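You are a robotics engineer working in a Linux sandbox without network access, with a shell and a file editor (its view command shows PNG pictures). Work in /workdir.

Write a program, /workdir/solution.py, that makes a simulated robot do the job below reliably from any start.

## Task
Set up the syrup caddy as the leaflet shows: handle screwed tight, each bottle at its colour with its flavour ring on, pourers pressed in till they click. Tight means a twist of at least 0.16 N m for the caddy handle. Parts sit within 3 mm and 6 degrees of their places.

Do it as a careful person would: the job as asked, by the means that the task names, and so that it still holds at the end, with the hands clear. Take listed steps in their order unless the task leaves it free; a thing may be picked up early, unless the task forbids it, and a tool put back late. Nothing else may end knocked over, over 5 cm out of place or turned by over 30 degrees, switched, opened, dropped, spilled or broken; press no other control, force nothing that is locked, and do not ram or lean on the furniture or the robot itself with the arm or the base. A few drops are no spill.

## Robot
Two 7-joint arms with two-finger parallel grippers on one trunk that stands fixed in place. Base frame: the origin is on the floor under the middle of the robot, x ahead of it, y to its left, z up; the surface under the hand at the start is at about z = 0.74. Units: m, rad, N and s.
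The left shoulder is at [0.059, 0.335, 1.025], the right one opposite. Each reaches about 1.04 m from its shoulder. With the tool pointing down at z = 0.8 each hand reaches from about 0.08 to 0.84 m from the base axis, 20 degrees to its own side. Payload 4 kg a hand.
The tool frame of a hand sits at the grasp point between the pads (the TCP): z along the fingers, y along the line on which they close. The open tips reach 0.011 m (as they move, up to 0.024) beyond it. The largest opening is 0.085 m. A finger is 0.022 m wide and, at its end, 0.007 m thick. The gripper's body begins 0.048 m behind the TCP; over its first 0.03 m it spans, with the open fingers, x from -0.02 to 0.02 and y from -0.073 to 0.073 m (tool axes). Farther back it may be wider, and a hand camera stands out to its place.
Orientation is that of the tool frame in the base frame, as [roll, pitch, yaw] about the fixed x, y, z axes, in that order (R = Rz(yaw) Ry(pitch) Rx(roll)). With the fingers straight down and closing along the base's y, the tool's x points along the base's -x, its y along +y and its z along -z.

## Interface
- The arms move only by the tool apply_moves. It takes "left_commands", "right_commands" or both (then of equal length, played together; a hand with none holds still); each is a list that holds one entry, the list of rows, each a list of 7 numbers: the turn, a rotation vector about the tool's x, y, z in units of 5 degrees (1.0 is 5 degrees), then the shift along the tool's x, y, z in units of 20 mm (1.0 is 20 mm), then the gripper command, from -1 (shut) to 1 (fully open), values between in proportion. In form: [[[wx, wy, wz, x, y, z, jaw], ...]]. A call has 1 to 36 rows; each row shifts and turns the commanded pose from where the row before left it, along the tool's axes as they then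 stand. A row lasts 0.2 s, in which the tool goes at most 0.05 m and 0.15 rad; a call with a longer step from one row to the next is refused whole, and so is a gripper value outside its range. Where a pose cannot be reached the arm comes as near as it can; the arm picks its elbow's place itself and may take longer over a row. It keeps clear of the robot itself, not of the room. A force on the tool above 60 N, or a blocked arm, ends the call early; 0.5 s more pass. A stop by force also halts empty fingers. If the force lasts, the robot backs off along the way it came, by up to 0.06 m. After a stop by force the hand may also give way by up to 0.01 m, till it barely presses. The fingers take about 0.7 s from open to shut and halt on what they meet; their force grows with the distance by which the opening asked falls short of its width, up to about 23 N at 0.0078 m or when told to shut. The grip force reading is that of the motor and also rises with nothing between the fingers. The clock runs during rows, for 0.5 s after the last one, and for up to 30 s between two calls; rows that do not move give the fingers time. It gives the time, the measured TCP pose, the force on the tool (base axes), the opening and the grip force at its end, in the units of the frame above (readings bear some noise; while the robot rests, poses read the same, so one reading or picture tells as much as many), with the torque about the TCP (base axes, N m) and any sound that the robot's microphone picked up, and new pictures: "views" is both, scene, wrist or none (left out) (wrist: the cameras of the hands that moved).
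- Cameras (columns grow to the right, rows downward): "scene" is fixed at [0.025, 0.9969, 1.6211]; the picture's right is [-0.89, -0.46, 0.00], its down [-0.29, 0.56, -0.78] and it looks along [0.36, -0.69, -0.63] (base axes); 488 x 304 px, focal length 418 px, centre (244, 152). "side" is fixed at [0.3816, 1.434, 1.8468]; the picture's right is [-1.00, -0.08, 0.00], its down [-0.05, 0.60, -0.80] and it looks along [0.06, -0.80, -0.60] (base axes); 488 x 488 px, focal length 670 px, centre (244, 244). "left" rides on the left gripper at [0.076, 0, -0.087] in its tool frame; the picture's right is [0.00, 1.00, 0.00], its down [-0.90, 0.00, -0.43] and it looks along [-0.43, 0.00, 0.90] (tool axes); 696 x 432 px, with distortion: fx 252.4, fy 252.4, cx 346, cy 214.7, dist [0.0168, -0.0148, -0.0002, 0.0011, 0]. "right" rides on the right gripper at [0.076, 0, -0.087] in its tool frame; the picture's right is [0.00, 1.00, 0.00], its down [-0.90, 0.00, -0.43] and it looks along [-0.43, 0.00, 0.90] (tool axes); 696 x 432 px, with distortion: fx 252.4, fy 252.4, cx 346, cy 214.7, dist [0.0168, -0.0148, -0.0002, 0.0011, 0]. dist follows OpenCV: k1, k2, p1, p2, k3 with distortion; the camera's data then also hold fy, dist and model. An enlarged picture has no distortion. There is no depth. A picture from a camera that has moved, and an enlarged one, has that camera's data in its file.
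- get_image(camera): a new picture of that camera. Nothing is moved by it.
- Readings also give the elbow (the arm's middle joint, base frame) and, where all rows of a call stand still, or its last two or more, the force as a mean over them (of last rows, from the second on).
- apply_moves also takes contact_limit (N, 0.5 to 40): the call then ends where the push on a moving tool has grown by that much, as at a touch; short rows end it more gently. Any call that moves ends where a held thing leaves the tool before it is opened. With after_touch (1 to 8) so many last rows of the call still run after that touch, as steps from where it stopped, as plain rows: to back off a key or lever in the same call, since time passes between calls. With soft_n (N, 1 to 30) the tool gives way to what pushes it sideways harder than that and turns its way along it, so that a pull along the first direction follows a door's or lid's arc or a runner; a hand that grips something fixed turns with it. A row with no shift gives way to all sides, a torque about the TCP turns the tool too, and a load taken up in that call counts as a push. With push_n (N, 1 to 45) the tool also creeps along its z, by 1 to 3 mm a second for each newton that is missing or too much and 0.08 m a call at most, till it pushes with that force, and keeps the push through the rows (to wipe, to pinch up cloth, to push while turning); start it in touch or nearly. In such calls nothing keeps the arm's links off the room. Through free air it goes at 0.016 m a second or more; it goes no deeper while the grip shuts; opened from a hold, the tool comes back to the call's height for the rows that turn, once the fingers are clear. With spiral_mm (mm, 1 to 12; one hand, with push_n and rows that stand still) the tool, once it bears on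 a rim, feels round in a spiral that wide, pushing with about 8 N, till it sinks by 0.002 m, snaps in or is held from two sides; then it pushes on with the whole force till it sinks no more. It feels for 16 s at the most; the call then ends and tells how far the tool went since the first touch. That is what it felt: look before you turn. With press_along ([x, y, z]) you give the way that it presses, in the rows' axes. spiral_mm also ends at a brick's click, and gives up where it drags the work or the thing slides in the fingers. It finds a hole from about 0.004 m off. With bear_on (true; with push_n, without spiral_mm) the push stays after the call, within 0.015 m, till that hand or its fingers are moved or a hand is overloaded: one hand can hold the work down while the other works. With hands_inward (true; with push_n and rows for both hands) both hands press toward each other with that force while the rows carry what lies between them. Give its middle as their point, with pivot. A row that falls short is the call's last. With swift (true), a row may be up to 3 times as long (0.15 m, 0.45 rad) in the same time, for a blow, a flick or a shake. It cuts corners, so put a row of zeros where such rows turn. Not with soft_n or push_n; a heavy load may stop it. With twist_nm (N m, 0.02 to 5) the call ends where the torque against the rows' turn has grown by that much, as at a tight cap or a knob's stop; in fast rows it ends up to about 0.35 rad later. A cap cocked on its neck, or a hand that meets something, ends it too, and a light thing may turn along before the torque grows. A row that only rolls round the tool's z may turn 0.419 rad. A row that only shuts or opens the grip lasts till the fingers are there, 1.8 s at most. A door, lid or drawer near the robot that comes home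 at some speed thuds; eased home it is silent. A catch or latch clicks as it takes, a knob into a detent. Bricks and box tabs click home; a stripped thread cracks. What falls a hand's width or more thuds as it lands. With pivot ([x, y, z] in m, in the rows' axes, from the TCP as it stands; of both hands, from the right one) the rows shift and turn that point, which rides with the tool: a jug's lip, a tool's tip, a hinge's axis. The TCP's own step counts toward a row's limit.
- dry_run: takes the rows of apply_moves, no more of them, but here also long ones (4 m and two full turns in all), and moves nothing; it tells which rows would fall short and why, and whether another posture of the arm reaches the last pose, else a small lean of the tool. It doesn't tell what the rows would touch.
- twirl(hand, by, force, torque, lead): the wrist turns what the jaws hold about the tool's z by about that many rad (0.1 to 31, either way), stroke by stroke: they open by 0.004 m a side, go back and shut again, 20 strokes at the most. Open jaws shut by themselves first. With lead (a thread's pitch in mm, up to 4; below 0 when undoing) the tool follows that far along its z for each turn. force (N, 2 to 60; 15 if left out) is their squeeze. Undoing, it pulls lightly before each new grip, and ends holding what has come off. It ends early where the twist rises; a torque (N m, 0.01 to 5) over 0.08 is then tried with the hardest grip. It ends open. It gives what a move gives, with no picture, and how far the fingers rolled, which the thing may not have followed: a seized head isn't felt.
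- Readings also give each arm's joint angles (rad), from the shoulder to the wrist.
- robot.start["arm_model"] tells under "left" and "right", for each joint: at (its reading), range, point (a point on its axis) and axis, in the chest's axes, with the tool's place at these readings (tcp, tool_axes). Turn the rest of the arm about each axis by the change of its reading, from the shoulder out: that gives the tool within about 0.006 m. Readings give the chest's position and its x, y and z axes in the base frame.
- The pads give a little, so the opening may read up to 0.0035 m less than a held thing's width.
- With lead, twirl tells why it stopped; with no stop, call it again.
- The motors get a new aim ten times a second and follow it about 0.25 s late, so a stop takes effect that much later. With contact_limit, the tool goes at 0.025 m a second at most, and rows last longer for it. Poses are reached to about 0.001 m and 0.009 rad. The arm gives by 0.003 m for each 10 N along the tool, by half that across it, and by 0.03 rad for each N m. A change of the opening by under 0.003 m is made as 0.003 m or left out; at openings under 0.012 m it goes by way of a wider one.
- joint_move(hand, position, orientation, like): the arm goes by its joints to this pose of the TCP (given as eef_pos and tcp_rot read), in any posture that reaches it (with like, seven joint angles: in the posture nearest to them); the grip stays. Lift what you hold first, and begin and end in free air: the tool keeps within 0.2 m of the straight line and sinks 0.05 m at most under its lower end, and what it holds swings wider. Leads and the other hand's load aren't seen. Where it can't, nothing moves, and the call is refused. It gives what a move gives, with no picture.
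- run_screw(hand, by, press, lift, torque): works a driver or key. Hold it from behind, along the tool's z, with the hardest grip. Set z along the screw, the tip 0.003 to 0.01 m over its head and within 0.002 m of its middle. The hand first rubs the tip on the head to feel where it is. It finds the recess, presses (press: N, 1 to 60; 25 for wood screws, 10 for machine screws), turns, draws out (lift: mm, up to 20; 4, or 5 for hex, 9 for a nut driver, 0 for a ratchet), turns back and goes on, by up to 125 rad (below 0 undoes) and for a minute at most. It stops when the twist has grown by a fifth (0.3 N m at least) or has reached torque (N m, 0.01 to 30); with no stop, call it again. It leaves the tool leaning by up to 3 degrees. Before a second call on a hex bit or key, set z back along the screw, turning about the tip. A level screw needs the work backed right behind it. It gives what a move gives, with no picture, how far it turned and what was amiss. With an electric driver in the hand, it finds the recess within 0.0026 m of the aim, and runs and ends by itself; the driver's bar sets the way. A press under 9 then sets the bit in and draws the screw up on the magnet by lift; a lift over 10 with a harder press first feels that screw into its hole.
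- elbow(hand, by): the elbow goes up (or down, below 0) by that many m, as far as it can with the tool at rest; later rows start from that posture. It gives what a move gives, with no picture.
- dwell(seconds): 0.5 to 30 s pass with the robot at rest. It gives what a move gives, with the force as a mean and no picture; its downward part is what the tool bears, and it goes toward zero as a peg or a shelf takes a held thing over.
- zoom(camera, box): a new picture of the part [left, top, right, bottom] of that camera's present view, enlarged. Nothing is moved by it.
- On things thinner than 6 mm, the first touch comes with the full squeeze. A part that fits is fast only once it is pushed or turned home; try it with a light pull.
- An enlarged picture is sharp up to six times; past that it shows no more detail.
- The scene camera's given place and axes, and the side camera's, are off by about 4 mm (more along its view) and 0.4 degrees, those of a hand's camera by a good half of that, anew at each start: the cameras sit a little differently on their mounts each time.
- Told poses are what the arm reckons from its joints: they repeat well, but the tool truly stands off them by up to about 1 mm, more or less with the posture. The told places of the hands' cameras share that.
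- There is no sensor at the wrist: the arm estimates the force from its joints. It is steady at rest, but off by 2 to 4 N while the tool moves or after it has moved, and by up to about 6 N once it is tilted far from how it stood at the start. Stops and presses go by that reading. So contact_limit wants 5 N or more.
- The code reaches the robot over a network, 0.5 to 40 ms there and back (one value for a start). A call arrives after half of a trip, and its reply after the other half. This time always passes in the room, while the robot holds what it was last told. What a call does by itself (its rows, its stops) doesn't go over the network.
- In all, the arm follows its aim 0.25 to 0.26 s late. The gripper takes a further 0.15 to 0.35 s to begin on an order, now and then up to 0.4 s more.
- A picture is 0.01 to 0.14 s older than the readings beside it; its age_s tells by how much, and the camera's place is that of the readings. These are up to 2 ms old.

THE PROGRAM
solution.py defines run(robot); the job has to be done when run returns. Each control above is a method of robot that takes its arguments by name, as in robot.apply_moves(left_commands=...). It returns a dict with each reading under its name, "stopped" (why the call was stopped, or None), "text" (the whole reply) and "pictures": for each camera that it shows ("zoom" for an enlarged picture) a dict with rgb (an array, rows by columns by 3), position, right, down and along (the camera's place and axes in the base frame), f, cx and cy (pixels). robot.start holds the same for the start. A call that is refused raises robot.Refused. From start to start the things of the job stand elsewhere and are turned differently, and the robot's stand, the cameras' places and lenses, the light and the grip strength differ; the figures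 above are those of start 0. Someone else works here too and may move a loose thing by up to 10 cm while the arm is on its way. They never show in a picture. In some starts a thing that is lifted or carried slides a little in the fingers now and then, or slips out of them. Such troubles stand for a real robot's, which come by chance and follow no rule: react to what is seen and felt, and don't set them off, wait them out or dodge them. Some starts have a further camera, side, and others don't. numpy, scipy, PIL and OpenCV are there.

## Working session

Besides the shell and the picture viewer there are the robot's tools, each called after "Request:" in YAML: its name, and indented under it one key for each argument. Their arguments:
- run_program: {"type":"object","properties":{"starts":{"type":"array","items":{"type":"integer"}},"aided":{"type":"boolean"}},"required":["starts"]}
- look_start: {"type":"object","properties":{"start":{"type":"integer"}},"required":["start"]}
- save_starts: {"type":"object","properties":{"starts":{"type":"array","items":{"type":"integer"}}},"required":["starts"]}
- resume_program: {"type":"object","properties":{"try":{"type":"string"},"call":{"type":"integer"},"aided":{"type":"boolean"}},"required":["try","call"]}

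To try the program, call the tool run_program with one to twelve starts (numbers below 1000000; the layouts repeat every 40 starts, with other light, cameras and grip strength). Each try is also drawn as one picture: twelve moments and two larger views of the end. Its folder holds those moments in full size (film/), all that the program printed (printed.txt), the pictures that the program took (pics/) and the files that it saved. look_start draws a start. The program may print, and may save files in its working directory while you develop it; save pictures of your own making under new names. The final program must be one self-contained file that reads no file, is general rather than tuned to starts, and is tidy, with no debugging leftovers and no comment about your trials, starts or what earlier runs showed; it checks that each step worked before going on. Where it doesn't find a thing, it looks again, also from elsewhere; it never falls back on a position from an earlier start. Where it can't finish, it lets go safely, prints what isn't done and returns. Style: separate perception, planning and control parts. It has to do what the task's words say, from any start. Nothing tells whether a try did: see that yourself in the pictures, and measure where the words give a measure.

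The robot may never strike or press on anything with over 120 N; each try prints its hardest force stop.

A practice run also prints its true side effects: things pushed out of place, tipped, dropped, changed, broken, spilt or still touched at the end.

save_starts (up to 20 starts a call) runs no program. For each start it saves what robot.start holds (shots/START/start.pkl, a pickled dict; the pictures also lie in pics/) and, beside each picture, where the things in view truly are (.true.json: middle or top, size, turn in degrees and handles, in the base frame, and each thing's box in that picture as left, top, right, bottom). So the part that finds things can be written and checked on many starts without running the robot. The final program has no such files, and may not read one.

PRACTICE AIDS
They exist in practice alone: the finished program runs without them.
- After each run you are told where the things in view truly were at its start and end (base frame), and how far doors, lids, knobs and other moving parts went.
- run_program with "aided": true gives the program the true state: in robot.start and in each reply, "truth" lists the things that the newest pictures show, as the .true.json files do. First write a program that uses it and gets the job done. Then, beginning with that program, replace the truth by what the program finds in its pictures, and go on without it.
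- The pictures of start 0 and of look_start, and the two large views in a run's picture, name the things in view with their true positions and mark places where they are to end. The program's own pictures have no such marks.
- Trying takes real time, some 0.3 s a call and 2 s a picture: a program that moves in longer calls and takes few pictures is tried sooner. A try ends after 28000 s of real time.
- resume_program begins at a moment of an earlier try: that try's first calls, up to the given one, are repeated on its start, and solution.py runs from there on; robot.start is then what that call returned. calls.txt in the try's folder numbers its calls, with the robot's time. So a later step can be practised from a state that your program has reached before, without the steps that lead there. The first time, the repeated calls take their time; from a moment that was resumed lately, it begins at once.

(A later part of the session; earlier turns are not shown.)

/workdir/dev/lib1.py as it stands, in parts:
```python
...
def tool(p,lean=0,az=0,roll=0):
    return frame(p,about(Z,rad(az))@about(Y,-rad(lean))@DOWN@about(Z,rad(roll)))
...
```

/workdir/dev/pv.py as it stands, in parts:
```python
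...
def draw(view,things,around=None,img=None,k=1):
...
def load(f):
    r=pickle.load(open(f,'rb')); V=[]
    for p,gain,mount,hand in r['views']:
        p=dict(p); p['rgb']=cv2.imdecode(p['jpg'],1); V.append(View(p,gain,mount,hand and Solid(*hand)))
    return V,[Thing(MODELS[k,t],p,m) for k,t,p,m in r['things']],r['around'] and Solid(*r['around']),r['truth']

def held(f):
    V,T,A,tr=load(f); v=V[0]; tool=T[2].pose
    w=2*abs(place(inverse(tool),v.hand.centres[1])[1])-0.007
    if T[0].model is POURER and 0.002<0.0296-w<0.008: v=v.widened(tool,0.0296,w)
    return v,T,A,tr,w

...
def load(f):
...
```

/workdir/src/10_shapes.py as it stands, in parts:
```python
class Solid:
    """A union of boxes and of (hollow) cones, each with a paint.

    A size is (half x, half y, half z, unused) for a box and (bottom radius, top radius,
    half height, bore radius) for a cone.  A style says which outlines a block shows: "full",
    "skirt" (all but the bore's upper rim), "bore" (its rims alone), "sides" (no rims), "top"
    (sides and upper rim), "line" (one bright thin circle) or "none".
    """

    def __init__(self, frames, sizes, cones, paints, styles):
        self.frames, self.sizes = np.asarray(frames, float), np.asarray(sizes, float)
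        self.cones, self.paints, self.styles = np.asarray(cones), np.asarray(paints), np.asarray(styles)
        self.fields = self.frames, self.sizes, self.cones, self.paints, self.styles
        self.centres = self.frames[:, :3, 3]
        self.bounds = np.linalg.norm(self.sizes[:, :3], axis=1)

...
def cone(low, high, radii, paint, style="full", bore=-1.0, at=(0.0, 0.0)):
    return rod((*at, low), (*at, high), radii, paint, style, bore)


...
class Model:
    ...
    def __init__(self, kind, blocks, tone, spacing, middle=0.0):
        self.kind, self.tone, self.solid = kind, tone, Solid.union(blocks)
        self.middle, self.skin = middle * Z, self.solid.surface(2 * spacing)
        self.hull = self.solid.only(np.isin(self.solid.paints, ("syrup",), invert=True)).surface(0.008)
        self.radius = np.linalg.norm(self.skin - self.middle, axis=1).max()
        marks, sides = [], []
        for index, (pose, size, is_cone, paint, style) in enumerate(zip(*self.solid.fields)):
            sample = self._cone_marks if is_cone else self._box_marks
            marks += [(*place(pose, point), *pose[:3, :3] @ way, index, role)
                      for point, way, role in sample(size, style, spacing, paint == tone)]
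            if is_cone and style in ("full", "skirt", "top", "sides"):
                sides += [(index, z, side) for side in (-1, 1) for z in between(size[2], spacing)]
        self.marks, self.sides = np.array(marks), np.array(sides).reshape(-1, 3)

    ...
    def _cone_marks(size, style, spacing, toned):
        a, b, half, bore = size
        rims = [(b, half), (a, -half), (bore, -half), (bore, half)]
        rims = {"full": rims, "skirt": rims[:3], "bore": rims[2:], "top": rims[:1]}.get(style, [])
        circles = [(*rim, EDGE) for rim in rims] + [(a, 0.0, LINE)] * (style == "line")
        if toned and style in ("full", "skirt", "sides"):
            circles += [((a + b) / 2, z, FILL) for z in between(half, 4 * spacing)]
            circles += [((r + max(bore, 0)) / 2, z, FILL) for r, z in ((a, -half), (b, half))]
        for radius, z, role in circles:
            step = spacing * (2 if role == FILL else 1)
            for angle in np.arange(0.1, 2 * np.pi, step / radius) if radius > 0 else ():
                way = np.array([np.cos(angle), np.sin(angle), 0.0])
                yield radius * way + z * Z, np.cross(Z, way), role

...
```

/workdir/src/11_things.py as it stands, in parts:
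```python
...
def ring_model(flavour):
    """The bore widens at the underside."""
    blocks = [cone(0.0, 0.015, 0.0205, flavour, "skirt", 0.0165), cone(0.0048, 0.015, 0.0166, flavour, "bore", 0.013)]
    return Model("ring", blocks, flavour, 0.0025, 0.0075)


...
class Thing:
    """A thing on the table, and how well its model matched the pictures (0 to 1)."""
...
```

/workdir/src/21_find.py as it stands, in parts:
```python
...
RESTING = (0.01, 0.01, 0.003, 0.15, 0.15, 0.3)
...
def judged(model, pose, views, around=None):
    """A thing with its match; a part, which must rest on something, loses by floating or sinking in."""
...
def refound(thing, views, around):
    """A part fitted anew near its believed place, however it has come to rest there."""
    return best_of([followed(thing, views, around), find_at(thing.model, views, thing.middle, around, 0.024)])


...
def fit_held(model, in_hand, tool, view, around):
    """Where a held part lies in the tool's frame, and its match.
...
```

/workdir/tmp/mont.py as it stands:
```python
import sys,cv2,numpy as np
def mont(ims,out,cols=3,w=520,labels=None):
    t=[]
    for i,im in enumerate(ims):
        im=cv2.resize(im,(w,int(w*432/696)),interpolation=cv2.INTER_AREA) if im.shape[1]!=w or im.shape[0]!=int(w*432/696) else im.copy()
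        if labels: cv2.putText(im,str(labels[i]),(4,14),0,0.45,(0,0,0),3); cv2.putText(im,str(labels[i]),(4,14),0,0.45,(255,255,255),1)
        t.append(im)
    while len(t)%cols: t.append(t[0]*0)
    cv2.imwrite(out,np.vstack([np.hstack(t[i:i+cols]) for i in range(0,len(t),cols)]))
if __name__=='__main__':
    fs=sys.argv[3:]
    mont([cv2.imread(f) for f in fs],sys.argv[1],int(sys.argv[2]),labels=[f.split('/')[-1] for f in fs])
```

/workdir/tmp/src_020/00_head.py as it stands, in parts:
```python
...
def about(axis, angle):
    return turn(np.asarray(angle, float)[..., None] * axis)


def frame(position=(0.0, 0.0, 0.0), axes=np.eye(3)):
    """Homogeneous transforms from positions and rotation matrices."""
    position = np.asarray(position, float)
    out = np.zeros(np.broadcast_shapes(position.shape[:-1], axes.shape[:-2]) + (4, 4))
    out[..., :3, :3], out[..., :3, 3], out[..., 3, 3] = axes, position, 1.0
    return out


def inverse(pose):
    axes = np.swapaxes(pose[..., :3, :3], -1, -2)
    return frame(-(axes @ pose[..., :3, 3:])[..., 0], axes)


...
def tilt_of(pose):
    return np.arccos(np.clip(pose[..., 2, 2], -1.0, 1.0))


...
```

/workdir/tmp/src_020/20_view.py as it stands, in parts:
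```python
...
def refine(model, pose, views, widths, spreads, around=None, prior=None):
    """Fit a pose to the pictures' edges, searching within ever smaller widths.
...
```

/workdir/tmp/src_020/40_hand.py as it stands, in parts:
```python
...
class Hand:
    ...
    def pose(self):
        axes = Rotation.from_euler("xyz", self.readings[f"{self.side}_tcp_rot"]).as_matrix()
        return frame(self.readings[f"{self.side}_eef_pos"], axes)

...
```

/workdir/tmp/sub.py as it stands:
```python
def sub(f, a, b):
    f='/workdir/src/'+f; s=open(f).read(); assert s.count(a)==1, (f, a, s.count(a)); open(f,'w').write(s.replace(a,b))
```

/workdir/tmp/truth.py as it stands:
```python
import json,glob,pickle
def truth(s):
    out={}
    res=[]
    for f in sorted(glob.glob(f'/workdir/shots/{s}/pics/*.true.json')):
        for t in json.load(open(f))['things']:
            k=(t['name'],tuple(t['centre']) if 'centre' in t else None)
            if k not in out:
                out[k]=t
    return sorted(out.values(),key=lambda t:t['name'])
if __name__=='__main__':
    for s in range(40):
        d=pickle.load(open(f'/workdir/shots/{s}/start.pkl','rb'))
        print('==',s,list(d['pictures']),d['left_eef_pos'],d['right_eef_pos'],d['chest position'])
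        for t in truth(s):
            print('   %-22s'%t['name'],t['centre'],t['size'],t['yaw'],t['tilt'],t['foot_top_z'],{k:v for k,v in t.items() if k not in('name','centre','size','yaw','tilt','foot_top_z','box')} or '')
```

```bash
cd /workdir; cat src/50_job.py; cat dev/build.sh dev/trace.py dev/pv.py dev/flip.py
```

```text
# ======================================================================================
# The job
# ======================================================================================

TRIES = 6
OFF_SEAT, ON_SEAT, SPOUT_TOLERANCE = 0.007, 0.002, rad(2.5)
RUN_DOWN_TORQUE, TIGHT_TORQUE = 0.12, 0.32


def seat_error(thing, socket):
    """How far a part is beside its seat and above it, or endless values if it leans."""
    offset = thing.pose[:3, 3] - socket.pose[:3, 3]
    return (np.linalg.norm(offset[:2]), abs(offset[2])) if tilt_of(thing.pose) < rad(8) else (np.inf, np.inf)


def spout_error(thing, socket):
    """The angle by which a part has to be turned on its seat."""
    return socket.keyed * wrapped(heading_of(socket.pose[:3, 0]) - heading_of(thing.pose[:3, 0]))


class Job:
    """The leaflet's steps in their order, each checked and tried again where it failed."""

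    def __init__(self, robot):
        readings, start = dict(robot.start), robot.start
        chest = frame(start["chest position"], np.array(start["chest axes"]).T)
        self.hands = {side: Hand(robot, readings, side) for side in SIDES}
        self.scene = Scene()
        self.planner = Planner({side: Arm(start["arm_model"][side], chest) for side in SIDES}, self.scene)
        self.mover = Mover(self.hands, self.planner)
        self.scout = Scout(self.hands, self.scene, self.planner, self.mover)
        self.handler = Handler(self.hands, self.scene, self.planner, self.mover, self.scout)
        self.start_pictures = start["pictures"]
        self.fast, self.pourers, self.done = set(), {}, set()

    def open_steps(self):
        """The steps that are not done yet; the inner cups come before the outer ones."""
        order = [self.scene.flavours[cup] for cup in (1, 2, 0, 3)]
        steps = [("handle", None), *itertools.product(("bottle", "ring", "pourer"), order)]
        return [step for step in steps if step not in self.done]

    def do(self):
        for hand in self.hands.values():
            hand.calibrate()
        self.scout.take_stock([hand.view_of(self.start_pictures[side]) for side, hand in self.hands.items()])
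        self._work_through()
        for _ in range(2):
            self._review()
            if not self.open_steps():
                break
            self._work_through()

    def _work_through(self):
        for kind, flavour in self.open_steps():
            before = {"ring": "bottle", "pourer": "ring"}.get(kind)
            if not before or (before, flavour) in self.done:
                self._persist(kind, flavour)

    def _review(self):
        """Look over the whole caddy; steps whose parts do not show in their places are opened again."""
        views = self.scout.look_at_caddy()
        for kind, flavour in list(self.done):
            name = self._name(kind, flavour)
            found = followed(self.scene.things[name], views, self.scene.around(name))
            if found.match < GLIMPSED or max(seat_error(found, self.scene.socket(kind, flavour))) > OFF_SEAT:
                self.done.remove((kind, flavour))

    def _persist(self, kind, flavour):
        failures = 0
        for _ in range(2 * TRIES):
            self.planner.variety = 0.4 * failures
            try:
                if self._advance(kind, flavour):
                    self.done.add((kind, flavour))
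                    break
            except Trouble as trouble:
                print(f"{flavour or 'caddy'} {kind}: {trouble}")
                failures += TRIES if isinstance(trouble, Missing) else 1
                self.make_safe()
                if failures >= TRIES:
                    break
        self.planner.variety = 0.0

    def _name(self, kind, flavour):
        """The part for a step; the pourers are all alike, and the standing, near ones go first."""
        if kind != "pourer":
            return f"{flavour} {kind}" if flavour else kind
        if flavour not in self.pourers:
            free = [name for name in PARTS if PARTS[name] is POURER and name not in self.pourers.values()]
            self.pourers[flavour] = min(free, key=lambda name: (
                (tilt_of(self.scene.things[name].pose) > rad(20), self.scene.things[name].pose[0, 3])
                if name in self.scene.things else (2, 0.0)))
        return self.pourers[flavour]

    def _advance(self, kind, flavour):
        """Look at a part and do the next thing that it needs; true once it needs nothing."""
        name, find_socket = self._name(kind, flavour), functools.partial(self.scene.socket, kind, flavour)
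        thing = self.scout.locate(name, mounted=name in self.fast)
        pose, (beside, above) = thing.pose, seat_error(thing, find_socket())
        if above < OFF_SEAT < beside < 0.11:
            self.scout.look_at_caddy()
            thing.pose = pose
        if max(seat_error(thing, find_socket())) < OFF_SEAT:
            thing.pose = spun(find_socket().pose, -spout_error(thing, find_socket()))
        elif name in self.fast:
            raise Trouble(f"the {name} is fast but not in its place")
        action = self._need(name, find_socket())
        if action:
            hand = action(name, find_socket)
            return not self._need(name, find_socket()) and self._shows_seated(hand, name, find_socket())
        return True

    def _need(self, name, socket):
        """What is to be done next with a part, as far as it is known, or None."""
        thing = self.scene.things[name]
        if name not in self.fast:
            if max(seat_error(thing, socket)) > OFF_SEAT:
                return self._bring
            return {"handle": self._screw_tight, "pourer": self._finish_pourer}.get(thing.model.kind)
        return self._finish_pourer if abs(spout_error(thing, socket)) > SPOUT_TOLERANCE else None

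    def _shows_seated(self, hand, name, socket):
        """Whether one picture shows a part right on its seat; it takes two to tell a spout's turn."""
        self.scene.things[name].pose = socket.pose
        found = not socket.keyed and self.handler.glance(hand, name)
        return bool(found) and found.match > SEEN and max(seat_error(found, socket)) < ON_SEAT

    def _bring(self, name, find_socket):
        """Take a part to its socket, or else to a spot from which that can be done."""
        thing = self.scene.things[name]
        plan = self.planner.transfer(name, [find_socket()])
        for lying in (True,) if thing.model.kind in ("handle", "pourer") else (False, True):
            plan = plan or self.planner.transfer(name, self.planner.free_spots(name, thing.middle, lying))
        if not plan:
            raise Trouble(f"no grasp was found for the {name}")
        visit, socket = plan
        hand = self.handler.pick(name, visit)
        with self._listening(hand, name):
            visit = self.handler.put(hand, find_socket if socket.depth else lambda: socket)
            if socket.keyed:
                self.handler.press(hand)
            self.handler.let_go(hand, visit.rise)
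        return hand

    @contextlib.contextmanager
    def _listening(self, hand, name):
        """A pourer that is heard to click while the hand works on it is fast."""
        clicks = hand.clicks
        try:
            yield
        finally:
            if hand.clicks > clicks and PARTS[name] is POURER:
                self.fast.add(name)

    def _take_from_above(self, name, angle):
        plan = self.planner.twisting(name, angle)
        if not plan:
            raise Trouble(f"the {name} cannot be reached from above")
        return self.handler.take_hold(name, plan[0]), *plan

    def _screw_tight(self, name, _):
        """Run the handle down till it has stopped twice, then twist it till the torque is felt."""
        hand, visit, _ = self._take_from_above(name, 0.0)
        runs = (hand.run_down(RUN_DOWN_TORQUE)["stopped"] for _ in range(6))
        if len(list(itertools.islice(filter(None, runs), 2))) == 2:
            hand.set_opening(0.0)
            if any([hand.twist(TIGHT_TORQUE) for _ in range(2)]):
                self.fast.add(name)
        self.handler.release(hand, visit.grip, 0.04)
        return hand

    def _finish_pourer(self, name, find_socket):
        """Turn the spout toward the labels, and press the pourer in if it has not clicked."""
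        hand, visit, angle = self._take_from_above(name, spout_error(self.scene.things[name], find_socket()))
        thing = self.scene.things[name]
        axis = frame(thing.pose[:3, 3])
        with self._listening(hand, name):
            for part in np.diff(np.linspace(0, angle, 2 + int(abs(angle) / 0.5))):
                motion = spun(axis, part) @ inverse(axis)
                hand.slide(motion @ hand.pose)
                thing.pose = motion @ thing.pose
            if name not in self.fast:
                self.handler.press(hand)
            self.handler.release(hand, visit.grip, visit.rise)
        return hand

    def make_safe(self):
        """Back off, put down what is held, and bring the open hands into free air."""
        for hand in self.hands.values():
            for measure in (self.handler.back_off, self.handler.set_down, self.mover.withdraw):
                with contextlib.suppress(Trouble):
                    measure(hand)

    def finish(self):
        self.make_safe()
        for hand in self.hands.values():
            with contextlib.suppress(Trouble):
                self.mover.park(hand)
        undone = [f"{flavour or 'caddy'} {kind}" for kind, flavour in self.open_steps()]
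        print("Not done: " + ", ".join(undone) if undone else "The caddy is set up.")


def run(robot):
    job = Job(robot)
    try:
        job.do()
    except Trouble as trouble:
        print(trouble)
    finally:
        job.finish()
#!/bin/sh
cd /workdir
if [ "$1" = final ]; then cat src/*.py > solution.py; else cat src/*.py dev/trace.py $1 > solution.py; fi
python3 -m pyflakes solution.py 2>/dev/null; python3 -m py_compile solution.py && wc -l solution.py


# ---------------------------------------------------------------- development tracing
import time as _time, pickle as _pickle, traceback as _tb, os as _os
np.set_printoptions(precision=4, suppress=True, linewidth=220)
_LOG = open('log.txt', 'w'); _S = dict(t=0.0, n=0, truth=[], depth=0, views=[], review=0, troubles=0, wall=_time.time(), where={}, cpu=_time.process_time())
def log(*a): print('%6.1f #%-3d' % (_S['t'], _S['n']), ' ' * _S['depth'], *a, file=_LOG, flush=True)
_H = {'handle': 0.08, 'bottle': 0.058, 'ring': 0.0075, 'pourer': 0.036}
def _tname(m):
    return {'handle': 'caddy handle', 'bottle': m.tone + ' syrup bottle', 'ring': m.tone + ' flavour ring', 'pourer': 'pourer', 'caddy': 'syrup caddy'}.get(m.kind)
def desc(th):
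    if th is None: return 'None'
    m = th.model; c = place(th.pose, np.array([0, 0, _H[m.kind]]) if m.kind in _H else np.array([-0.007, 0, 0.022]) * (m.kind == 'caddy'))
    s = '%s/%s m%.2f %s t%.0f h%.0f' % (m.kind, m.tone[:3], th.match, c.round(4), np.degrees(tilt_of(th.pose)), np.degrees(heading_of(th.pose[:3, 0] if tilt_of(th.pose) < 0.2 else th.pose[:3, 2])))
    tt = [t for t in _S['truth'] if t['name'] == _tname(m)]
    if tt:
        t = min(tt, key=lambda t: np.linalg.norm(c - t['centre'])); s += ' ERR%s t%d y%d' % (((c - t['centre']) * 1e3).round(1), t['tilt'], t['yaw'] + 90)
    return s
class _Abort(Exception): pass
MAX_T, MAX_TROUBLES = 2600, 12
def _moves(rep):
    for t in rep['truth']:
        if t['name'] in ('pourer', 'thumb nut'): continue
        c = np.array(t['centre']); old = _S['where'].get(t['name']); _S['where'][t['name']] = c
        held = any(np.linalg.norm(c - rep[h + '_eef_pos']) < 0.12 for h in SIDES if h + '_eef_pos' in rep)
        if old is not None and np.linalg.norm(c - old) > 0.008 and not held and (c[2] < 0.815 or abs(c[2] - old[2]) < 0.004): log('MOVED', t['name'], old, '->', c, 'tilt', t['tilt'])
class _Proxy:
    def __init__(s, r): s.r, s.start, s.Refused = r, r.start, r.Refused
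    def __getattr__(s, k):
        def f(**kw):
            try: rep = getattr(s.r, k)(**kw)
            except s.r.Refused as e: log('REFUSED', k, kw if k != 'apply_moves' else '', e); raise
            _S['n'] += 1; _S['t'] = rep.get('time', _S['t'])
            if rep.get('truth'): _S['truth'] = rep['truth']; _moves(rep)
            if _S['t'] > MAX_T or _S['troubles'] > MAX_TROUBLES: raise _Abort()
            if k not in ('zoom', 'get_image'):
                h = kw.get('hand') or ('left' if 'left_commands' in kw else 'right')
                extra = [l for l in rep['text'].split('\n') if not l.startswith(('left_', 'right_', 'time:', 'chest', 'left joints', 'right joints', 'stops so far', 'hardest'))]
                opts = {a: b for a, b in kw.items() if a in ('contact_limit', 'push_n', 'spiral_mm', 'twist_nm', 'torque')}
                if extra or opts or VERBOSE:
                    log('.', k[:5], h[0], opts or '', np.array(rep[h + '_eef_pos']), 'F', rep[h + '_contact_force'], 'Tz', rep[h + '_torque'][2], 'w', rep[h + '_grip_width'], rep[h + '_grip_force'], ' | '.join(e.split('; the commanded')[0].replace('the force on the tool changed by as much as was asked', 'touch') for e in extra))
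                if k == 'joint_move' and np.abs(np.array(rep[h + '_joint angles']) - kw['like']).max() > 0.3: log('POSTURE', np.array(rep[h + '_joint angles']) - kw['like'])
            return rep
        return f
VERBOSE = False
def _wrap(owner, name, before=None, after=None):
    g = globals() if owner is None else None
    f = g[name] if g else getattr(owner, name)
    def w(*a, **k):
        t = _time.process_time(); _S['review'] = name == '_review' or _S['review'] and name != '_advance'
        if before: log('>', name, before(*a, **k)); _S['depth'] += 1
        try: r = f(*a, **k)
        except Trouble as e:
            if not getattr(e, 'told', 0): log('!! TROUBLE in', name, e); e.told = 1; _S['troubles'] += 1
            raise
        finally: _S['depth'] -= bool(before)
        if after:
            o = after(r, *a, **k)
            if o is not None: log('=', name, o, '(%.1fs)' % (_time.process_time() - t) if _time.process_time() - t > 1 else '')
        return r
    if g: g[name] = w
    else: setattr(owner, name, w)
def _visit(v):
    if not v: return 'NONE'
    return '%s h%.3f at %s lean %.0f cam%+.1f out %s' % (v.side, v.grip.height, v.pose[:3, 3].round(3), 180 - np.degrees(tilt_of(v.pose)), v.pose[2, 0], (v.outer[:3, 3] - v.pose[:3, 3]).round(3))
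def _keep(tag, views, things, around=None):
    """Save the views with their fits for offline work."""
    _os.makedirs('fits', exist_ok=True); rec = dict(tag=tag, truth=_S['truth'], around=around and around.fields, things=[(t.model.kind, t.model.tone, t.pose, t.match) for t in things], views=[v._rec for v in views])
    _pickle.dump(rec, open('fits/%03d_%s.pkl' % (_S['n'], tag), 'wb'))
_vinit = View.__init__
def _vi(self, picture, gain, mount=np.eye(4), hand=None):
    _vinit(self, picture, gain, mount, hand)
    p = {k: v for k, v in picture.items() if k != 'rgb'}; p['jpg'] = cv2.imencode('.jpg', picture['rgb'], [1, 96])[1]
    self._rec = (p, gain, mount, hand and hand.fields)
View.__init__ = _vi
_wrap(Job, '_advance', lambda s, k, f: '=================== %s %s' % (k, f))
_wrap(Job, '_screw_tight', lambda *a: ''); _wrap(Job, '_shows_seated', None, lambda r, *a: str(r)); _wrap(Job, '_finish_pourer', lambda s, n, f: '%s %.1f' % (n, np.degrees(spout_error(s.scene.things[n], f())))); _wrap(Job, 'make_safe', lambda s: '')
_wrap(Scout, 'take_stock', lambda *a: '', lambda r, s, v: '\n    '.join([str(s.scene.flavours)] + [n + ' ' + desc(t) for n, t in s.scene.things.items()]))
_wrap(Scout, '_survey', lambda s: '', lambda r, s: (_keep('survey', r, []), len(r))[1]); _wrap(Scout, 'look_round', lambda s, p: p)
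_wrap(Scout, '_leads', None, lambda r, s, n, *a: n + ' ' + ' ; '.join('%.2f %s t%.0f' % (t.match, t.middle.round(3), np.degrees(tilt_of(t.pose))) for t in r))
_wrap(Scout, '_close_look', None, lambda r, s, n, l: n + ' ' + desc(r))
_wrap(None, 'followed', None, lambda r, t, v, a: (_keep('followed', v, [t, r], a), desc(r) + ' d%s' % ((r.middle - t.middle) * 1e3).round(1))[1] if len(v) == 1 or _S['review'] or t.model.kind == 'caddy' else None)
_wrap(None, 'refound', None, lambda r, t, v, a: (_keep('refound', v, [t, r], a), desc(r) if r.match < SURE else None)[1])
_wrap(None, 'fit_held', None, lambda r, m, i, tool, v, a: (_keep('held', [v], [Thing(m, tool @ i), Thing(m, tool @ r[0], r[1]), Thing(CADDY, tool)], a), desc(Thing(m, tool @ r[0], r[1])) + ' d%s %.1fdeg' % (((r[0] - i)[:3, 3] * 1e3).round(1), np.degrees(gap(i, r[0])[1])))[1])
_wrap(Planner, 'transfer', None, lambda r, s, n, k: (_visit(r[0]) + ' -> %s %s' % ('caddy' if r[1].depth else 'TABLE', r[1].pose[:3, 3].round(3))) if r else 'NONE')
_wrap(Planner, 'placing', None, lambda r, *a: _visit(r)); _wrap(Planner, 'twisting', None, lambda r, *a: _visit(r[0]) + ' by %.0f' % np.degrees(r[1]) if r else 'NONE')
_wrap(Space, 'route', None, lambda r, *a: 'NONE' if r is None else None if len(r) == 1 else '%d legs' % len(r))
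_wrap(Handler, 'pick', lambda s, n, v: n); _wrap(Handler, 'put', lambda s, h, f: ''); _wrap(Handler, 'set_down', lambda s, h: ''); _wrap(Handler, '_lower', None, lambda r, *a: '%.1f mm' % (r * 1e3)); _wrap(Job, '_review', lambda s: '', lambda r, s: 'done %d' % len(s.done))
_wrap(Hand, 'travel'); _wrap(Hand, 'slide'); _wrap(Hand, 'calibrate', None, lambda r, s: (s.mount[:3, 3] * 1e3).round(1))
_run = run
def run(robot):
    log('START', _time.strftime('%H:%M:%S'))
    try: _run(_Proxy(robot))
    except _Abort: log('ABORT'); print('ABORT')
    except Exception: log(_tb.format_exc()); raise
    finally: import resource; log('END MB %.0f cpu %.0f wall %.0f' % (resource.getrusage(0).ru_maxrss / 1024, _time.process_time() - _S['cpu'], _time.time() - _S['wall']))
import glob,pickle,sys,time
sys.path.insert(0,'/workdir/tmp')
for _f in sorted(glob.glob('/workdir/src/*.py')): exec(compile(open(_f).read(),_f,'exec'))
from mont import mont
from truth import truth
np.set_printoptions(precision=4,suppress=True,linewidth=200)
STARTS=[42,48,49,51,53,58,64,68,69,72,73,74]
def recs(s): return pickle.load(open(f'/workdir/runs/012_start{s}/recs.pkl','rb'))
def tcp(r,h=None):
    h=h or r['hand']; return frame(r['state'][h+'_eef_pos'],Rotation.from_euler('xyz',r['state'][h+'_tcp_rot']).as_matrix())
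def draw(view,things,around=None,img=None,k=1):
    if img is None:
        img=cv2.cvtColor(np.clip(view.colour*(255/FULL_SCALE),0,255).astype(np.uint8),cv2.COLOR_RGB2BGR)
        if k!=1: img=cv2.resize(img,None,fx=k,fy=k,interpolation=cv2.INTER_CUBIC)
    for m,T in things:
        p=Probes(m,T,view,around)
        if not len(p.points): continue
        _,px,n=p.normals(T)
        for q,nn,s,l,w in zip(px,n,p.sign,p.roles,p.weight):
            c=(0,0,255) if l==2 else (255,0,255) if l else (0,255,0) if s else (255,255,0) if w>0.5 else (255,120,0)
            cv2.circle(img,tuple((((q+0.5)*k-0.5)*8).round().astype(int).tolist()),8,c,-1,cv2.LINE_AA,3)
    return img
def setup(R):
    gain={h:np.median([white_balance(r['rgb']) for r in R if r['hand']==h and r['name'] in('start','survey')],0) for h in('left','right')}
    mount={r['hand']:camera_mount(View(r,gain[r['hand']]),tcp(r)) for r in R if r['name']=='fingers'}
    return lambda r:View(r,gain[r['hand']],mount[r['hand']],Solid.union(gripper_blocks(r['state'][r['hand']+'_grip_width'])).at(tcp(r)))
def tru(R):
    out={}
    for r in R:
        for t in r['truth'] or []: out.setdefault((t['name'],tuple(np.round(t['centre'],2))),t)
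    return list(out.values())

MODELS={('handle','brown'):HANDLE,('pourer','black'):POURER,('caddy','label'):CADDY,('pads','black'):CADDY,('leaflet','white'):LEAFLET,('board','wood'):POURER_BOARD,**{('bottle',f):BOTTLES[f] for f in FLAVOURS},**{('ring',f):RINGS[f] for f in FLAVOURS}}
def load(f):
    r=pickle.load(open(f,'rb')); V=[]
    for p,gain,mount,hand in r['views']:
        p=dict(p); p['rgb']=cv2.imdecode(p['jpg'],1); V.append(View(p,gain,mount,hand and Solid(*hand)))
    return V,[Thing(MODELS[k,t],p,m) for k,t,p,m in r['things']],r['around'] and Solid(*r['around']),r['truth']

def held(f):
    V,T,A,tr=load(f); v=V[0]; tool=T[2].pose
    w=2*abs(place(inverse(tool),v.hand.centres[1])[1])-0.007
    if T[0].model is POURER and 0.002<0.0296-w<0.008: v=v.widened(tool,0.0296,w)
    return v,T,A,tr,w

import re as _re, os as _os
_MOUNTS=pickle.load(open('/workdir/tmp/mounts.pkl','rb')); _load=load
def load(f):
    run=f.split('runs/')[1].split('/')[0]
    if run+'l' not in _MOUNTS: return _load(f)
    old=[np.array(x.split(),float) for x in _re.findall(r'calibrate \[(.*?)\]',open(f'/workdir/runs/{run}/log.txt').read())]
    r=pickle.load(open(f,'rb')); V=[]
    for p,gain,mount,hand in r['views']:
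        k=np.argmin([np.linalg.norm(mount[:3,3]*1e3-o) for o in old])
        p=dict(p); p['rgb']=cv2.imdecode(p['jpg'],1); V.append(View(p,gain,_MOUNTS[run+'lr'[k]],hand and Solid(*hand)))
    return V,[Thing(MODELS[k,t],p,m) for k,t,p,m in r['things']],r['around'] and Solid(*r['around']),r['truth']
def _do(self):
    for hand in self.hands.values(): hand.calibrate()
    self.scout.take_stock([hand.view_of(self.start_pictures[side]) for side, hand in self.hands.items()])
    self._persist('bottle', 'mint'); name = 'mint ring'
    for stage in range(2):
        thing = self.scout.locate(name)
        sockets = self.planner.free_spots(name, thing.middle, not stage)
        if stage: sockets = [Socket(s.pose @ frame(2 * thing.model.middle, about(X, np.pi))) for s in sockets]
        visit, socket = self.planner.transfer(name, sockets)
        hand = self.handler.pick(name, visit)
        self.handler.let_go(hand, self.handler.put(hand, lambda: socket).rise)
    self._persist('ring', 'mint')
Job.do = _do
```

```bash
cd /workdir; cat tmp/sub.py; cat > tmp/e30.py <<'EOF'
exec(open('/workdir/tmp/sub.py').read())
sub('10_shapes.py','''    half height, bore radius) for a cone.  A style says which outlines a block shows: "full",
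    "skirt" (all but the bore's upper rim), "bore" (its rims alone), "sides" (no rims), "top"
    (sides and upper rim), "line" (one bright thin circle) or "none".
''','''    half height, bore radius) for a cone.  A style says which outlines a block shows: "full",
    "upper" (all but the outer lower rim), "foot" (sides and that rim), "top" (sides and outer
    upper rim), "sides" (no rims), "line" (one bright thin circle) or "none".
''')
sub('10_shapes.py','''style in ("full", "skirt", "top", "sides"):
                sides''','''style not in ("line", "none"):
                sides''')
sub('10_shapes.py','''        rims = [(b, half), (a, -half), (bore, -half), (bore, half)]
        rims = {"full": rims, "skirt": rims[:3], "bore": rims[2:], "top": rims[:1]}.get(style, [])
''','''        rims = [(b, half), (bore, half), (bore, -half), (a, -half)]
        rims = {"full": rims, "upper": rims[:3], "foot": rims[3:], "top": rims[:1]}.get(style, [])
''')
sub('10_shapes.py','''if toned and style in ("full", "skirt", "sides"):''','''if toned and style in ("full", "upper", "sides"):''')
sub('11_things.py','''    blocks = [cone(0.0, 0.015, 0.0205, flavour, "skirt", 0.0165), cone(0.0048, 0.015, 0.0166, flavour, "bore", 0.013)]
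''','''    blocks = [cone(0.0, 0.0048, 0.0205, flavour, "foot", 0.0195), cone(0.0048, 0.015, 0.0205, flavour, "upper", 0.013)]
''')
EOF
python3 tmp/e30.py; ls runs/025_start6/fits; grep -n "ring" runs/025_start6/log.txt | tail -30
```

```text
def sub(f, a, b):
    f='/workdir/src/'+f; s=open(f).read(); assert s.count(a)==1, (f, a, s.count(a)); open(f,'w').write(s.replace(a,b))
022_followed.pkl
022_survey.pkl
027_refound.pkl
032_refound.pkl
037_refound.pkl
041_followed.pkl
045_held.pkl
048_held.pkl
049_followed.pkl
051_held.pkl
052_followed.pkl
058_followed.pkl
064_refound.pkl
067_followed.pkl
072_held.pkl
078_held.pkl
080_held.pkl
090_refound.pkl
096_followed.pkl
101_held.pkl
107_held.pkl
109_held.pkl
121_refound.pkl
126_refound.pkl
131_refound.pkl
136_refound.pkl
141_refound.pkl
146_refound.pkl
60: 186.8 #64   = _close_look mint ring ring/min m0.96 [ 0.6031 -0.4132  0.7592] t0 h-1 ERR[ 0.1 -1.2  1.2] t0 y0 
62: 186.8 #64   > pick mint ring
63: 193.7 #67    = followed ring/min m0.89 [ 0.6036 -0.4145  0.7591] t0 h-1 ERR[ 0.6 -2.5  1.1] t0 y0 d[ 0.5 -1.3 -0.1] 
65: 199.6 #72    = fit_held ring/min m0.86 [ 0.6035 -0.4153  0.7945] t1 h-2 ERR[ 0.5 -2.3  0.5] t0 y-1 d[-0.4 -0.4  0.4] 0.7deg 
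73: 211.6 #78    = fit_held ring/min m0.88 [ 0.4392 -0.0513  0.7823] t90 h-90 ERR[-0.8 -1.3 -2.7] t90 y-90 d[ 0.1 -0.1 -0.4] 0.1deg 
75: 212.7 #80    = fit_held ring/min m0.87 [ 0.4407 -0.0518  0.7749] t90 h-90 ERR[-0.3 -0.8 -2.1] t90 y-89 d[ 0.2  0.1 -0.3] 0.1deg 
80: 229.7 #90   = _close_look mint ring ring/min m0.90 [ 0.4384 -0.0506  0.7624] t90 h-91 ERR[ 0.4 -0.6  1.4] t90 y270 
82: 229.7 #90   > pick mint ring
84: 246.2 #96    = followed ring/min m0.80 [ 0.4408 -0.0501  0.7624] t90 h-90 ERR[ 2.8 -0.1  1.4] t90 y270 d[ 2.3  0.5 -0. ] 
86: 252.7 #101   = fit_held ring/min m0.76 [ 0.4419 -0.0504  0.8073] t89 h-91 ERR[0.9 0.6 1.3] t90 y269 d[-0.8 -0.4  0.6] 0.7deg 
96: 262.4 #107   = fit_held ring/min m0.75 [ 0.4404 -0.0514  0.7691] t180 h172 ERR[-0.6 -0.4  0.1] t179 y112 d[-0.1  0.   0.6] 0.2deg 
98: 263.6 #109   = fit_held ring/min m0.78 [ 0.4395 -0.0506  0.7614] t179 h-13 ERR[-0.5  0.4 -0.6] t178 y112 d[0.3 0.2 0.5] 0.3deg 
105: 270.9 #116  > _advance =================== ring mint
106: 277.5 #121   = _close_look mint ring ring/min m0.88 [ 0.4421 -0.0512  0.7449] t180 h-10 ERR[ 1.1 -0.2 -2.1] t180 y112 
110: 277.5 #121   !! TROUBLE in _advance no grasp was found for the mint ring
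115: 281.9 #122  > _advance =================== ring mint
116: 288.0 #126   = _close_look mint ring ring/min m0.88 [ 0.4423 -0.0514  0.7451] t180 h39 ERR[ 1.3 -0.4 -1.9] t180 y112 
120: 288.0 #126   !! TROUBLE in _advance no grasp was found for the mint ring
125: 292.3 #127  > _advance =================== ring mint
126: 298.5 #131   = _close_look mint ring ring/min m0.88 [ 0.4421 -0.0513  0.7451] t180 h-14 ERR[ 1.1 -0.3 -1.9] t180 y112 
130: 298.5 #131   !! TROUBLE in _advance no grasp was found for the mint ring
135: 302.2 #132  > _advance =================== ring mint
136: 308.6 #136   = _close_look mint ring ring/min m0.86 [ 0.4422 -0.0517  0.7451] t180 h-36 ERR[ 1.2 -0.7 -1.9] t180 y112 
140: 308.6 #136   !! TROUBLE in _advance no grasp was found for the mint ring
145: 312.3 #137  > _advance =================== ring mint
146: 321.0 #141   = _close_look mint ring ring/min m0.88 [ 0.4423 -0.051   0.7451] t180 h47 ERR[ 1.3  0.  -1.9] t180 y112 
150: 321.0 #141   !! TROUBLE in _advance no grasp was found for the mint ring
155: 324.6 #142  > _advance =================== ring mint
156: 330.9 #146   = _close_look mint ring ring/min m0.85 [ 0.4417 -0.0513  0.7454] t179 h-74 ERR[ 0.7 -0.3 -1.6] t180 y112 
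160: 330.9 #146   !! TROUBLE in _advance no grasp was found for the mint ring
```

```bash
cd /workdir; export OMP_NUM_THREADS=1 OPENBLAS_NUM_THREADS=1; cat > tmp/t30.py <<'EOF'
exec(open('/workdir/dev/pv.py').read())
import random
def both(f):
    V,T,A,tr=load(f); th=T[0]
    if th.model.kind!='ring': return
    r=refound(th,V,A)
    flip=r.pose@frame(2*r.model.middle,about(X,np.pi))
    flip=judged(r.model,refine(r.model,flip,V,(0.0048,0.002,0.001),RESTING,A),V,A)
    tt=[t for t in tr if t['name']==th.model.tone+' flavour ring']
    e=((r.middle-tt[0]['centre'])*1e3).round(1) if tt else None
    print(f[6:], 'old %.2f'%T[1].match,'new %.2f t%.0f'%(r.match,np.degrees(tilt_of(r.pose))),'other %.2f'%flip.match,e,tt and tt[0]['tilt'],flush=True)
    return V,r,A
fs=[f'runs/025_start6/fits/{n}_refound.pkl' for n in ('064','090','121','126','131')]
ims=[]
for f in fs:
    V,r,A=both('./'+f)
    if '121' in f or '064' in f: ims+=[draw(v,[(r.model,r.pose)],A) for v in V]
cv2.imwrite('tmp/m.png',np.vstack([np.hstack(ims[:2]),np.hstack(ims[2:4])]))
al=sorted(glob.glob('./runs/020_start*/fits/*_refound.pkl')); random.seed(1); random.shuffle(al)
n=0
for f in al:
    if pickle.load(open(f,'rb'))['things'][0][0]=='ring':
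        both(f); n+=1
        if n>30: break
EOF
python3 tmp/t30.py
```

```text
/025_start6/fits/064_refound.pkl old 0.96 new 0.94 t1 other 0.74 [-0.6 -1.1  2.4] 0
/025_start6/fits/090_refound.pkl old 0.90 new 0.92 t89 other 0.85 [ 0.4 -0.8  1.5] 90
/025_start6/fits/121_refound.pkl old 0.88 new 0.89 t180 other 0.75 [ 1.2 -0.2 -2.2] 180
/025_start6/fits/126_refound.pkl old 0.88 new 0.91 t179 other 0.75 [ 1.3 -0.4 -2. ] 180
/025_start6/fits/131_refound.pkl old 0.88 new 0.91 t180 other 0.75 [ 1.1 -0.4 -1.9] 180
/020_start5/fits/287_refound.pkl old 0.96 new 0.95 t1 other 0.77 [-0.7 -1.5 -1.5] 0
/020_start4/fits/223_refound.pkl old 0.93 new 0.88 t1 other 0.78 [0.5 0.1 0.2] 0
/020_start5/fits/260_refound.pkl old 0.92 new 0.97 t0 other 0.76 [-0.5 -0.4  0. ] 0
/020_start4/fits/255_refound.pkl old 0.86 new 0.94 t0 other 0.76 [ 0.2  0.2 -0.6] 0
/020_start7/fits/283_refound.pkl old 0.88 new 0.95 t0 other 0.71 [-0.5 -0.3  1.5] 0
/020_start7/fits/313_refound.pkl old 0.91 new 0.96 t0 other 0.80 [ 0.5 -1.2  0.8] 0
/020_start10/fits/282_refound.pkl old 0.95 new 0.94 t1 other 0.87 [0.  0.4 0. ] 1
/020_start4/fits/345_refound.pkl old 0.94 new 0.92 t0 other 0.83 [-1.   0.2 -0.7] 0
/020_start12/fits/224_refound.pkl old 0.89 new 0.97 t2 other 0.74 [-0.8  0.1 -0.2] 0
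/020_start12/fits/251_refound.pkl old 0.92 new 0.94 t1 other 0.70 [ 1.   0.1 -1. ] 0
/020_start10/fits/229_refound.pkl old 0.94 new 0.97 t0 other 0.79 [-0.6  0.3  2. ] 0
/020_start10/fits/201_refound.pkl old 0.93 new 0.94 t1 other 0.74 [-0.6  0.5  1.7] 0
/020_start18/fits/268_refound.pkl old 0.87 new 0.95 t0 other 0.71 [ 0.4 -0.2  1.6] 0
/020_start12/fits/293_refound.pkl old 0.90 new 0.97 t0 other 0.79 [-0.   0.8 -0. ] 0
/020_start14/fits/254_refound.pkl old 0.84 new 0.94 t0 other 0.74 [0.1 0.2 0.3] 0
/020_start14/fits/200_refound.pkl old 0.87 new 0.92 t28 other 0.74 [0.  0.8 0.8] 28
/020_start4/fits/350_refound.pkl old 0.92 new 0.97 t0 other 0.78 [-0.3  0.8  0. ] 0
/020_start14/fits/279_refound.pkl old 0.86 new 0.95 t1 other 0.69 [ 0.6 -0.   0.8] 0
/020_start13/fits/260_refound.pkl old 0.88 new 0.95 t1 other 0.70 [ 0.7  0.1 -0.3] 0
/020_start5/fits/312_refound.pkl old 0.94 new 0.94 t0 other 0.88 [ 0.2 -0.7  0.2] 0
/020_start4/fits/321_refound.pkl old 0.85 new 0.95 t0 other 0.79 [ 0.3  0.6 -0.5] 0
/020_start18/fits/240_refound.pkl old 0.88 new 0.95 t26 other 0.78 [ 0.8 -0.1 -1.5] 26
/020_start16/fits/320_refound.pkl old 0.90 new 0.96 t1 other 0.83 [0.3 0.  0.5] 0
/020_start20/fits/264_refound.pkl old 0.94 new 0.94 t1 other 0.71 [ 1.2 -0.5 -0.8] 0
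/020_start12/fits/267_refound.pkl old 0.87 new 0.96 t0 other 0.69 [-1.6  1.3  1. ] 0
/020_start3/fits/307_refound.pkl old 0.92 new 0.91 t0 other 0.85 [0.7 0.9 1.8] 0
/020_start12/fits/198_refound.pkl old 0.89 new 0.95 t0 other 0.78 [-0.5  1.   0.5] 0
/020_start20/fits/292_refound.pkl old 0.93 new 0.96 t1 other 0.74 [ 1.8 -0.2 -0.8] 0
/020_start13/fits/230_refound.pkl old 0.93 new 0.97 t0 other 0.77 [-0.7  0.   1.1] 0
/020_start13/fits/284_refound.pkl old 0.92 new 0.97 t0 other 0.74 [ 0.  -0.5 -0.8] 0
/020_start5/fits/228_refound.pkl old 0.93 new 0.95 t1 other 0.76 [-0.8 -0.1  2.2] 0
```

View /workdir/tmp/m.png

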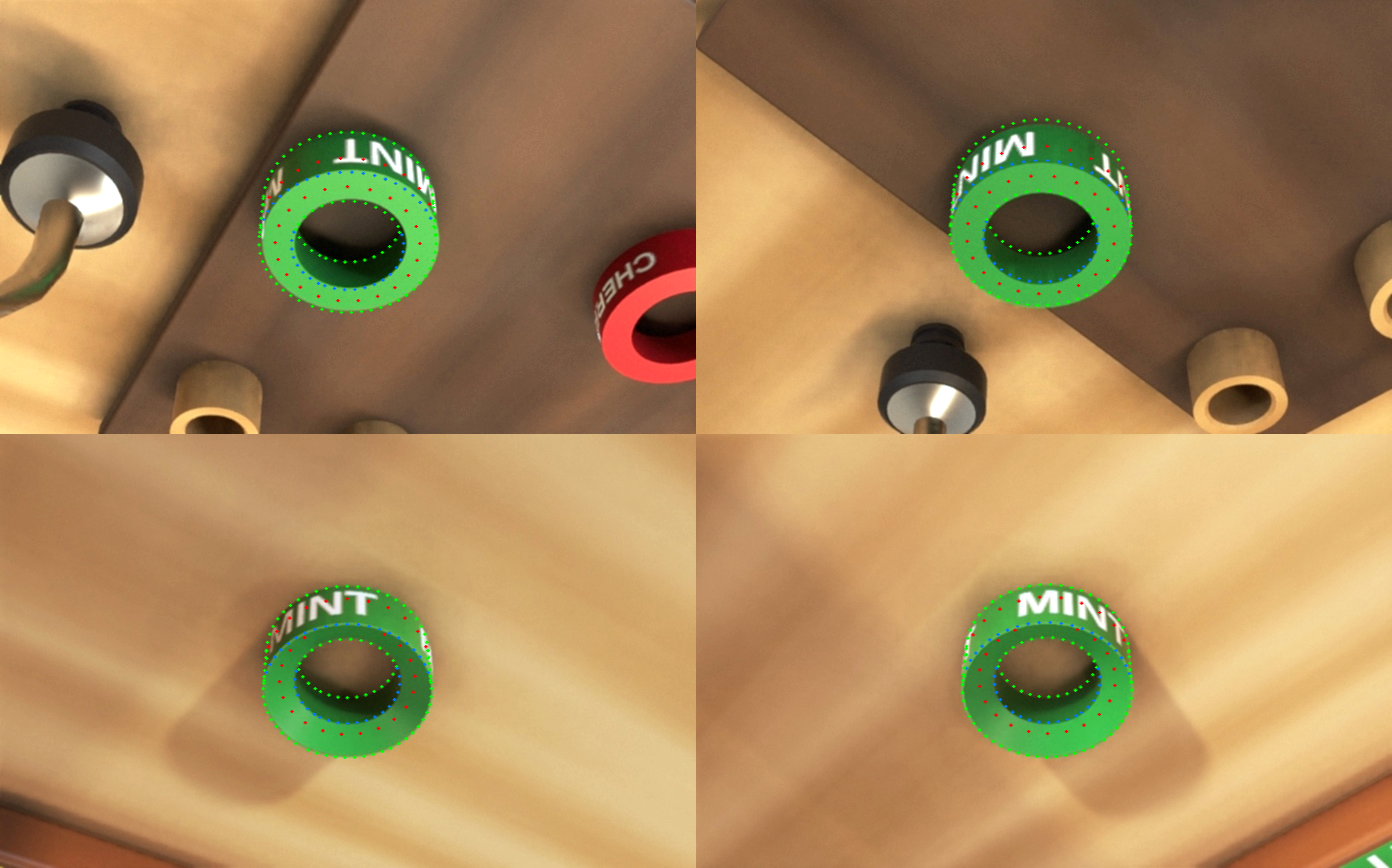

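```bash
cd /workdir; export OMP_NUM_THREADS=1 OPENBLAS_NUM_THREADS=1; awk 'length>120 {print FILENAME": "FNR": "$0}' src/*.py; cat > tmp/t31.py <<'EOF'
exec(open('/workdir/dev/pv.py').read())
from multiprocessing import Pool
def one(f):
    r=pickle.load(open(f,'rb'))
    if r['things'][0][0]!='ring': return
    v,T,A,tr,w=held(f); tool=T[2].pose; m=T[0].model
    ih,match=fit_held(m,inverse(tool)@T[0].pose,tool,v,A)
    new=Thing(m,tool@ih,match)
    tt=[t for t in tr if t['name']==m.tone+' flavour ring']
    if not tt: return
    return f,T[1].match,match,(T[1].middle-tt[0]['centre'])*1e3,(new.middle-tt[0]['centre'])*1e3,np.degrees(tilt_of(T[1].pose)),np.degrees(tilt_of(new.pose)),tt[0]['tilt'],np.linalg.norm(new.middle-T[1].middle)*1e3
al=sorted(glob.glob('./runs/020_start*/fits/*_held.pkl'))
with Pool(6) as p: R=[r for r in p.map(one,al) if r]
print(len(R),'mean match old %.3f new %.3f'%(np.mean([r[1] for r in R]),np.mean([r[2] for r in R])))
print('rms old',np.sqrt(np.mean([r[3]**2 for r in R],0)),'new',np.sqrt(np.mean([r[4]**2 for r in R],0)))
for r in R:
    if r[8]>0.9 or abs(r[6]-r[7])>3 or r[2]<0.6: print(r[0][7:],'%.2f %.2f'%r[1:3],r[3].round(1),r[4].round(1),'%.0f %.0f %.0f'%r[5:8])
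EOF
nproc; python3 tmp/t31.py
```

```text
src/31_space.py: 62:                 + 0.5 * ramp(np.abs(joints[:, 4]), 1.3, 2.6) + 2 * ramp(np.linalg.norm(links[:, -1, :2], axis=1), 0.15, 0.0))
src/32_plan.py: 169:                     picks[key] = Choices(self, side, name, thing, grip, grasps, self.pick_rise(thing, grip), home, False)
src/42_handler.py: 32:         views = facing([hand.close_view(place(believed.pose, believed.model.hull), 0.012)], believed.model, believed.pose)
1
155 mean match old 0.749 new 0.869
rms old [1.2303 1.2619 1.7199] new [1.2334 1.2066 1.4257]
020_start10/fits/294_held.pkl 0.95 0.95 [ 1.3  0.6 -1.2] [-0.2  0.6 -0.6] 31 25 25
020_start10/fits/297_held.pkl 0.90 0.92 [-0.2 -1.2 -1.3] [-0.3 -1.2 -1.2] 0 0 7
020_start10/fits/300_held.pkl 0.85 0.92 [-0.3 -0.5 -1.6] [-0.6 -0.3 -1.9] 0 0 7
020_start12/fits/206_held.pkl 0.94 0.93 [-1.   2.8 -2.4] [-0.5  2.  -1.1] 6 1 0
020_start12/fits/209_held.pkl 0.92 0.92 [ 0.2  1.5 -2.2] [ 0.2  1.3 -2.1] 0 0 6
020_start12/fits/212_held.pkl 0.90 0.92 [-0.4  2.2 -2.3] [-0.3  1.6 -1. ] 0 4 6
020_start13/fits/213_held.pkl 0.44 0.48 [-0.2 -1.3 -0.2] [-0.2 -1.3 -0.3] 0 0 0
020_start14/fits/209_held.pkl 0.43 0.48 [-0.1  2.1  0.7] [0.  1.9 2.6] 26 28 25
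020_start14/fits/236_held.pkl 0.47 0.94 [0.7 1.  0.6] [-1.1  1.7  0.1] 0 0 0
020_start14/fits/287_held.pkl 0.39 0.49 [-2.  -0.3 -0.2] [-2.4 -0.  -2.3] 0 0 0
020_start14/fits/290_held.pkl 0.64 0.89 [-1.  -2.  -3.5] [-1.6  0.1 -0.7] 2 1 1
020_start14/fits/293_held.pkl 0.77 0.92 [-1.1  0.1 -0.8] [-0.9 -0.5 -1.7] 1 0 2
020_start16/fits/245_held.pkl 0.90 0.91 [-1.8 -0.5 -3.9] [-1.3 -1.9 -1.1] 8 0 0
020_start16/fits/249_held.pkl 0.86 0.87 [-1.2 -0.4 -2.6] [-1.2 -0.5 -2.7] 0 0 8
020_start16/fits/252_held.pkl 0.85 0.80 [-0.9  0.  -2.1] [-1.  -0.  -2.1] 0 0 8
020_start16/fits/274_held.pkl 0.32 0.35 [-0.4 -1.  -0.3] [-0.4 -1.2 -0.4] 0 0 0
020_start16/fits/277_held.pkl 0.39 0.45 [-0.7 -0.9 -0.2] [-0.7 -1.1 -0.5] 2 0 0
020_start16/fits/280_held.pkl 0.39 0.55 [-0.9 -1.  -0.8] [-1.1 -0.8 -0.6] 0 0 2
020_start16/fits/332_held.pkl 0.42 0.46 [-0.2 -0.9  0.3] [-0.2 -0.9  0.4] 0 0 0
020_start18/fits/256_held.pkl 0.87 0.93 [-0.8  0.2 -1.3] [-0.8  0.8 -0.6] 7 0 2
020_start18/fits/323_held.pkl 0.54 0.93 [-0.7  3.5 -5.7] [-0.4  1.4 -0.9] 2 1 0
020_start4/fits/203_held.pkl 0.43 0.90 [ 0.5 -0.3 -1.2] [ 1.8 -1.2 -0.7] 0 0 0
020_start4/fits/269_held.pkl 0.53 0.92 [-0.7  3.4 -5.3] [ 0.4  2.3 -2.1] 12 2 1
020_start4/fits/272_held.pkl 0.51 0.82 [-0.7  2.8 -7.4] [ 0.4  1.8 -1.6] 49 11 12
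020_start4/fits/277_held.pkl 0.46 0.42 [ 0.2 -3.  -7.1] [ 0.1 -3.  -7.2] 0 0 61
020_start4/fits/280_held.pkl 0.46 0.47 [ 0.1 -3.2 -6.3] [-0.  -2.4 -5. ] 1 1 61
020_start4/fits/288_held.pkl 0.47 0.44 [ 0.  -3.6 -6.4] [ 0.1 -3.5 -6.3] 0 0 61
020_start4/fits/296_held.pkl 0.46 0.45 [-0.1 -2.4 -5.5] [-0.1 -2.4 -5.6] 0 0 61
020_start4/fits/306_held.pkl 0.64 0.62 [ 3.8 -0.4 -0.5] [ 3.3 -0.6 -0.3] 128 129 29
020_start4/fits/309_held.pkl 0.49 0.44 [ 2.4 -0.6 -2.8] [ 2.4 -0.6 -2.7] 90 90 9
020_start4/fits/311_held.pkl 0.52 0.47 [ 2.8 -0.5 -2.8] [ 2.8 -0.5 -2.8] 90 90 10
020_start5/fits/247_held.pkl 0.86 0.86 [-0.8 -0.1 -1.6] [-0.4 -0.9  0. ] 7 0 0
020_start7/fits/239_held.pkl 0.56 0.91 [-0.8  0.1  0.4] [-1.8 -1.2 -0.9] 2 0 1
```

```bash
cd /workdir; export OMP_NUM_THREADS=1 OPENBLAS_NUM_THREADS=1; cat > tmp/t32.py <<'EOF'
exec(open('/workdir/dev/pv.py').read())
ims=[]
for n in ['13/fits/213','14/fits/209','14/fits/287','16/fits/274','16/fits/280','16/fits/332']:
    v,T,A,tr,w=held(f'./runs/020_start{n}_held.pkl'); tool=T[2].pose; m=T[0].model
    ih,match=fit_held(m,inverse(tool)@T[0].pose,tool,v,A)
    ims.append(cv2.resize(draw(v,[(m,tool@ih)],A),None,fx=0.75,fy=0.75,interpolation=cv2.INTER_AREA))
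cv2.imwrite('tmp/m.png',np.vstack([np.hstack(ims[:3]),np.hstack(ims[3:])]))
EOF
python3 tmp/t32.py
```

```text
(no output)
```

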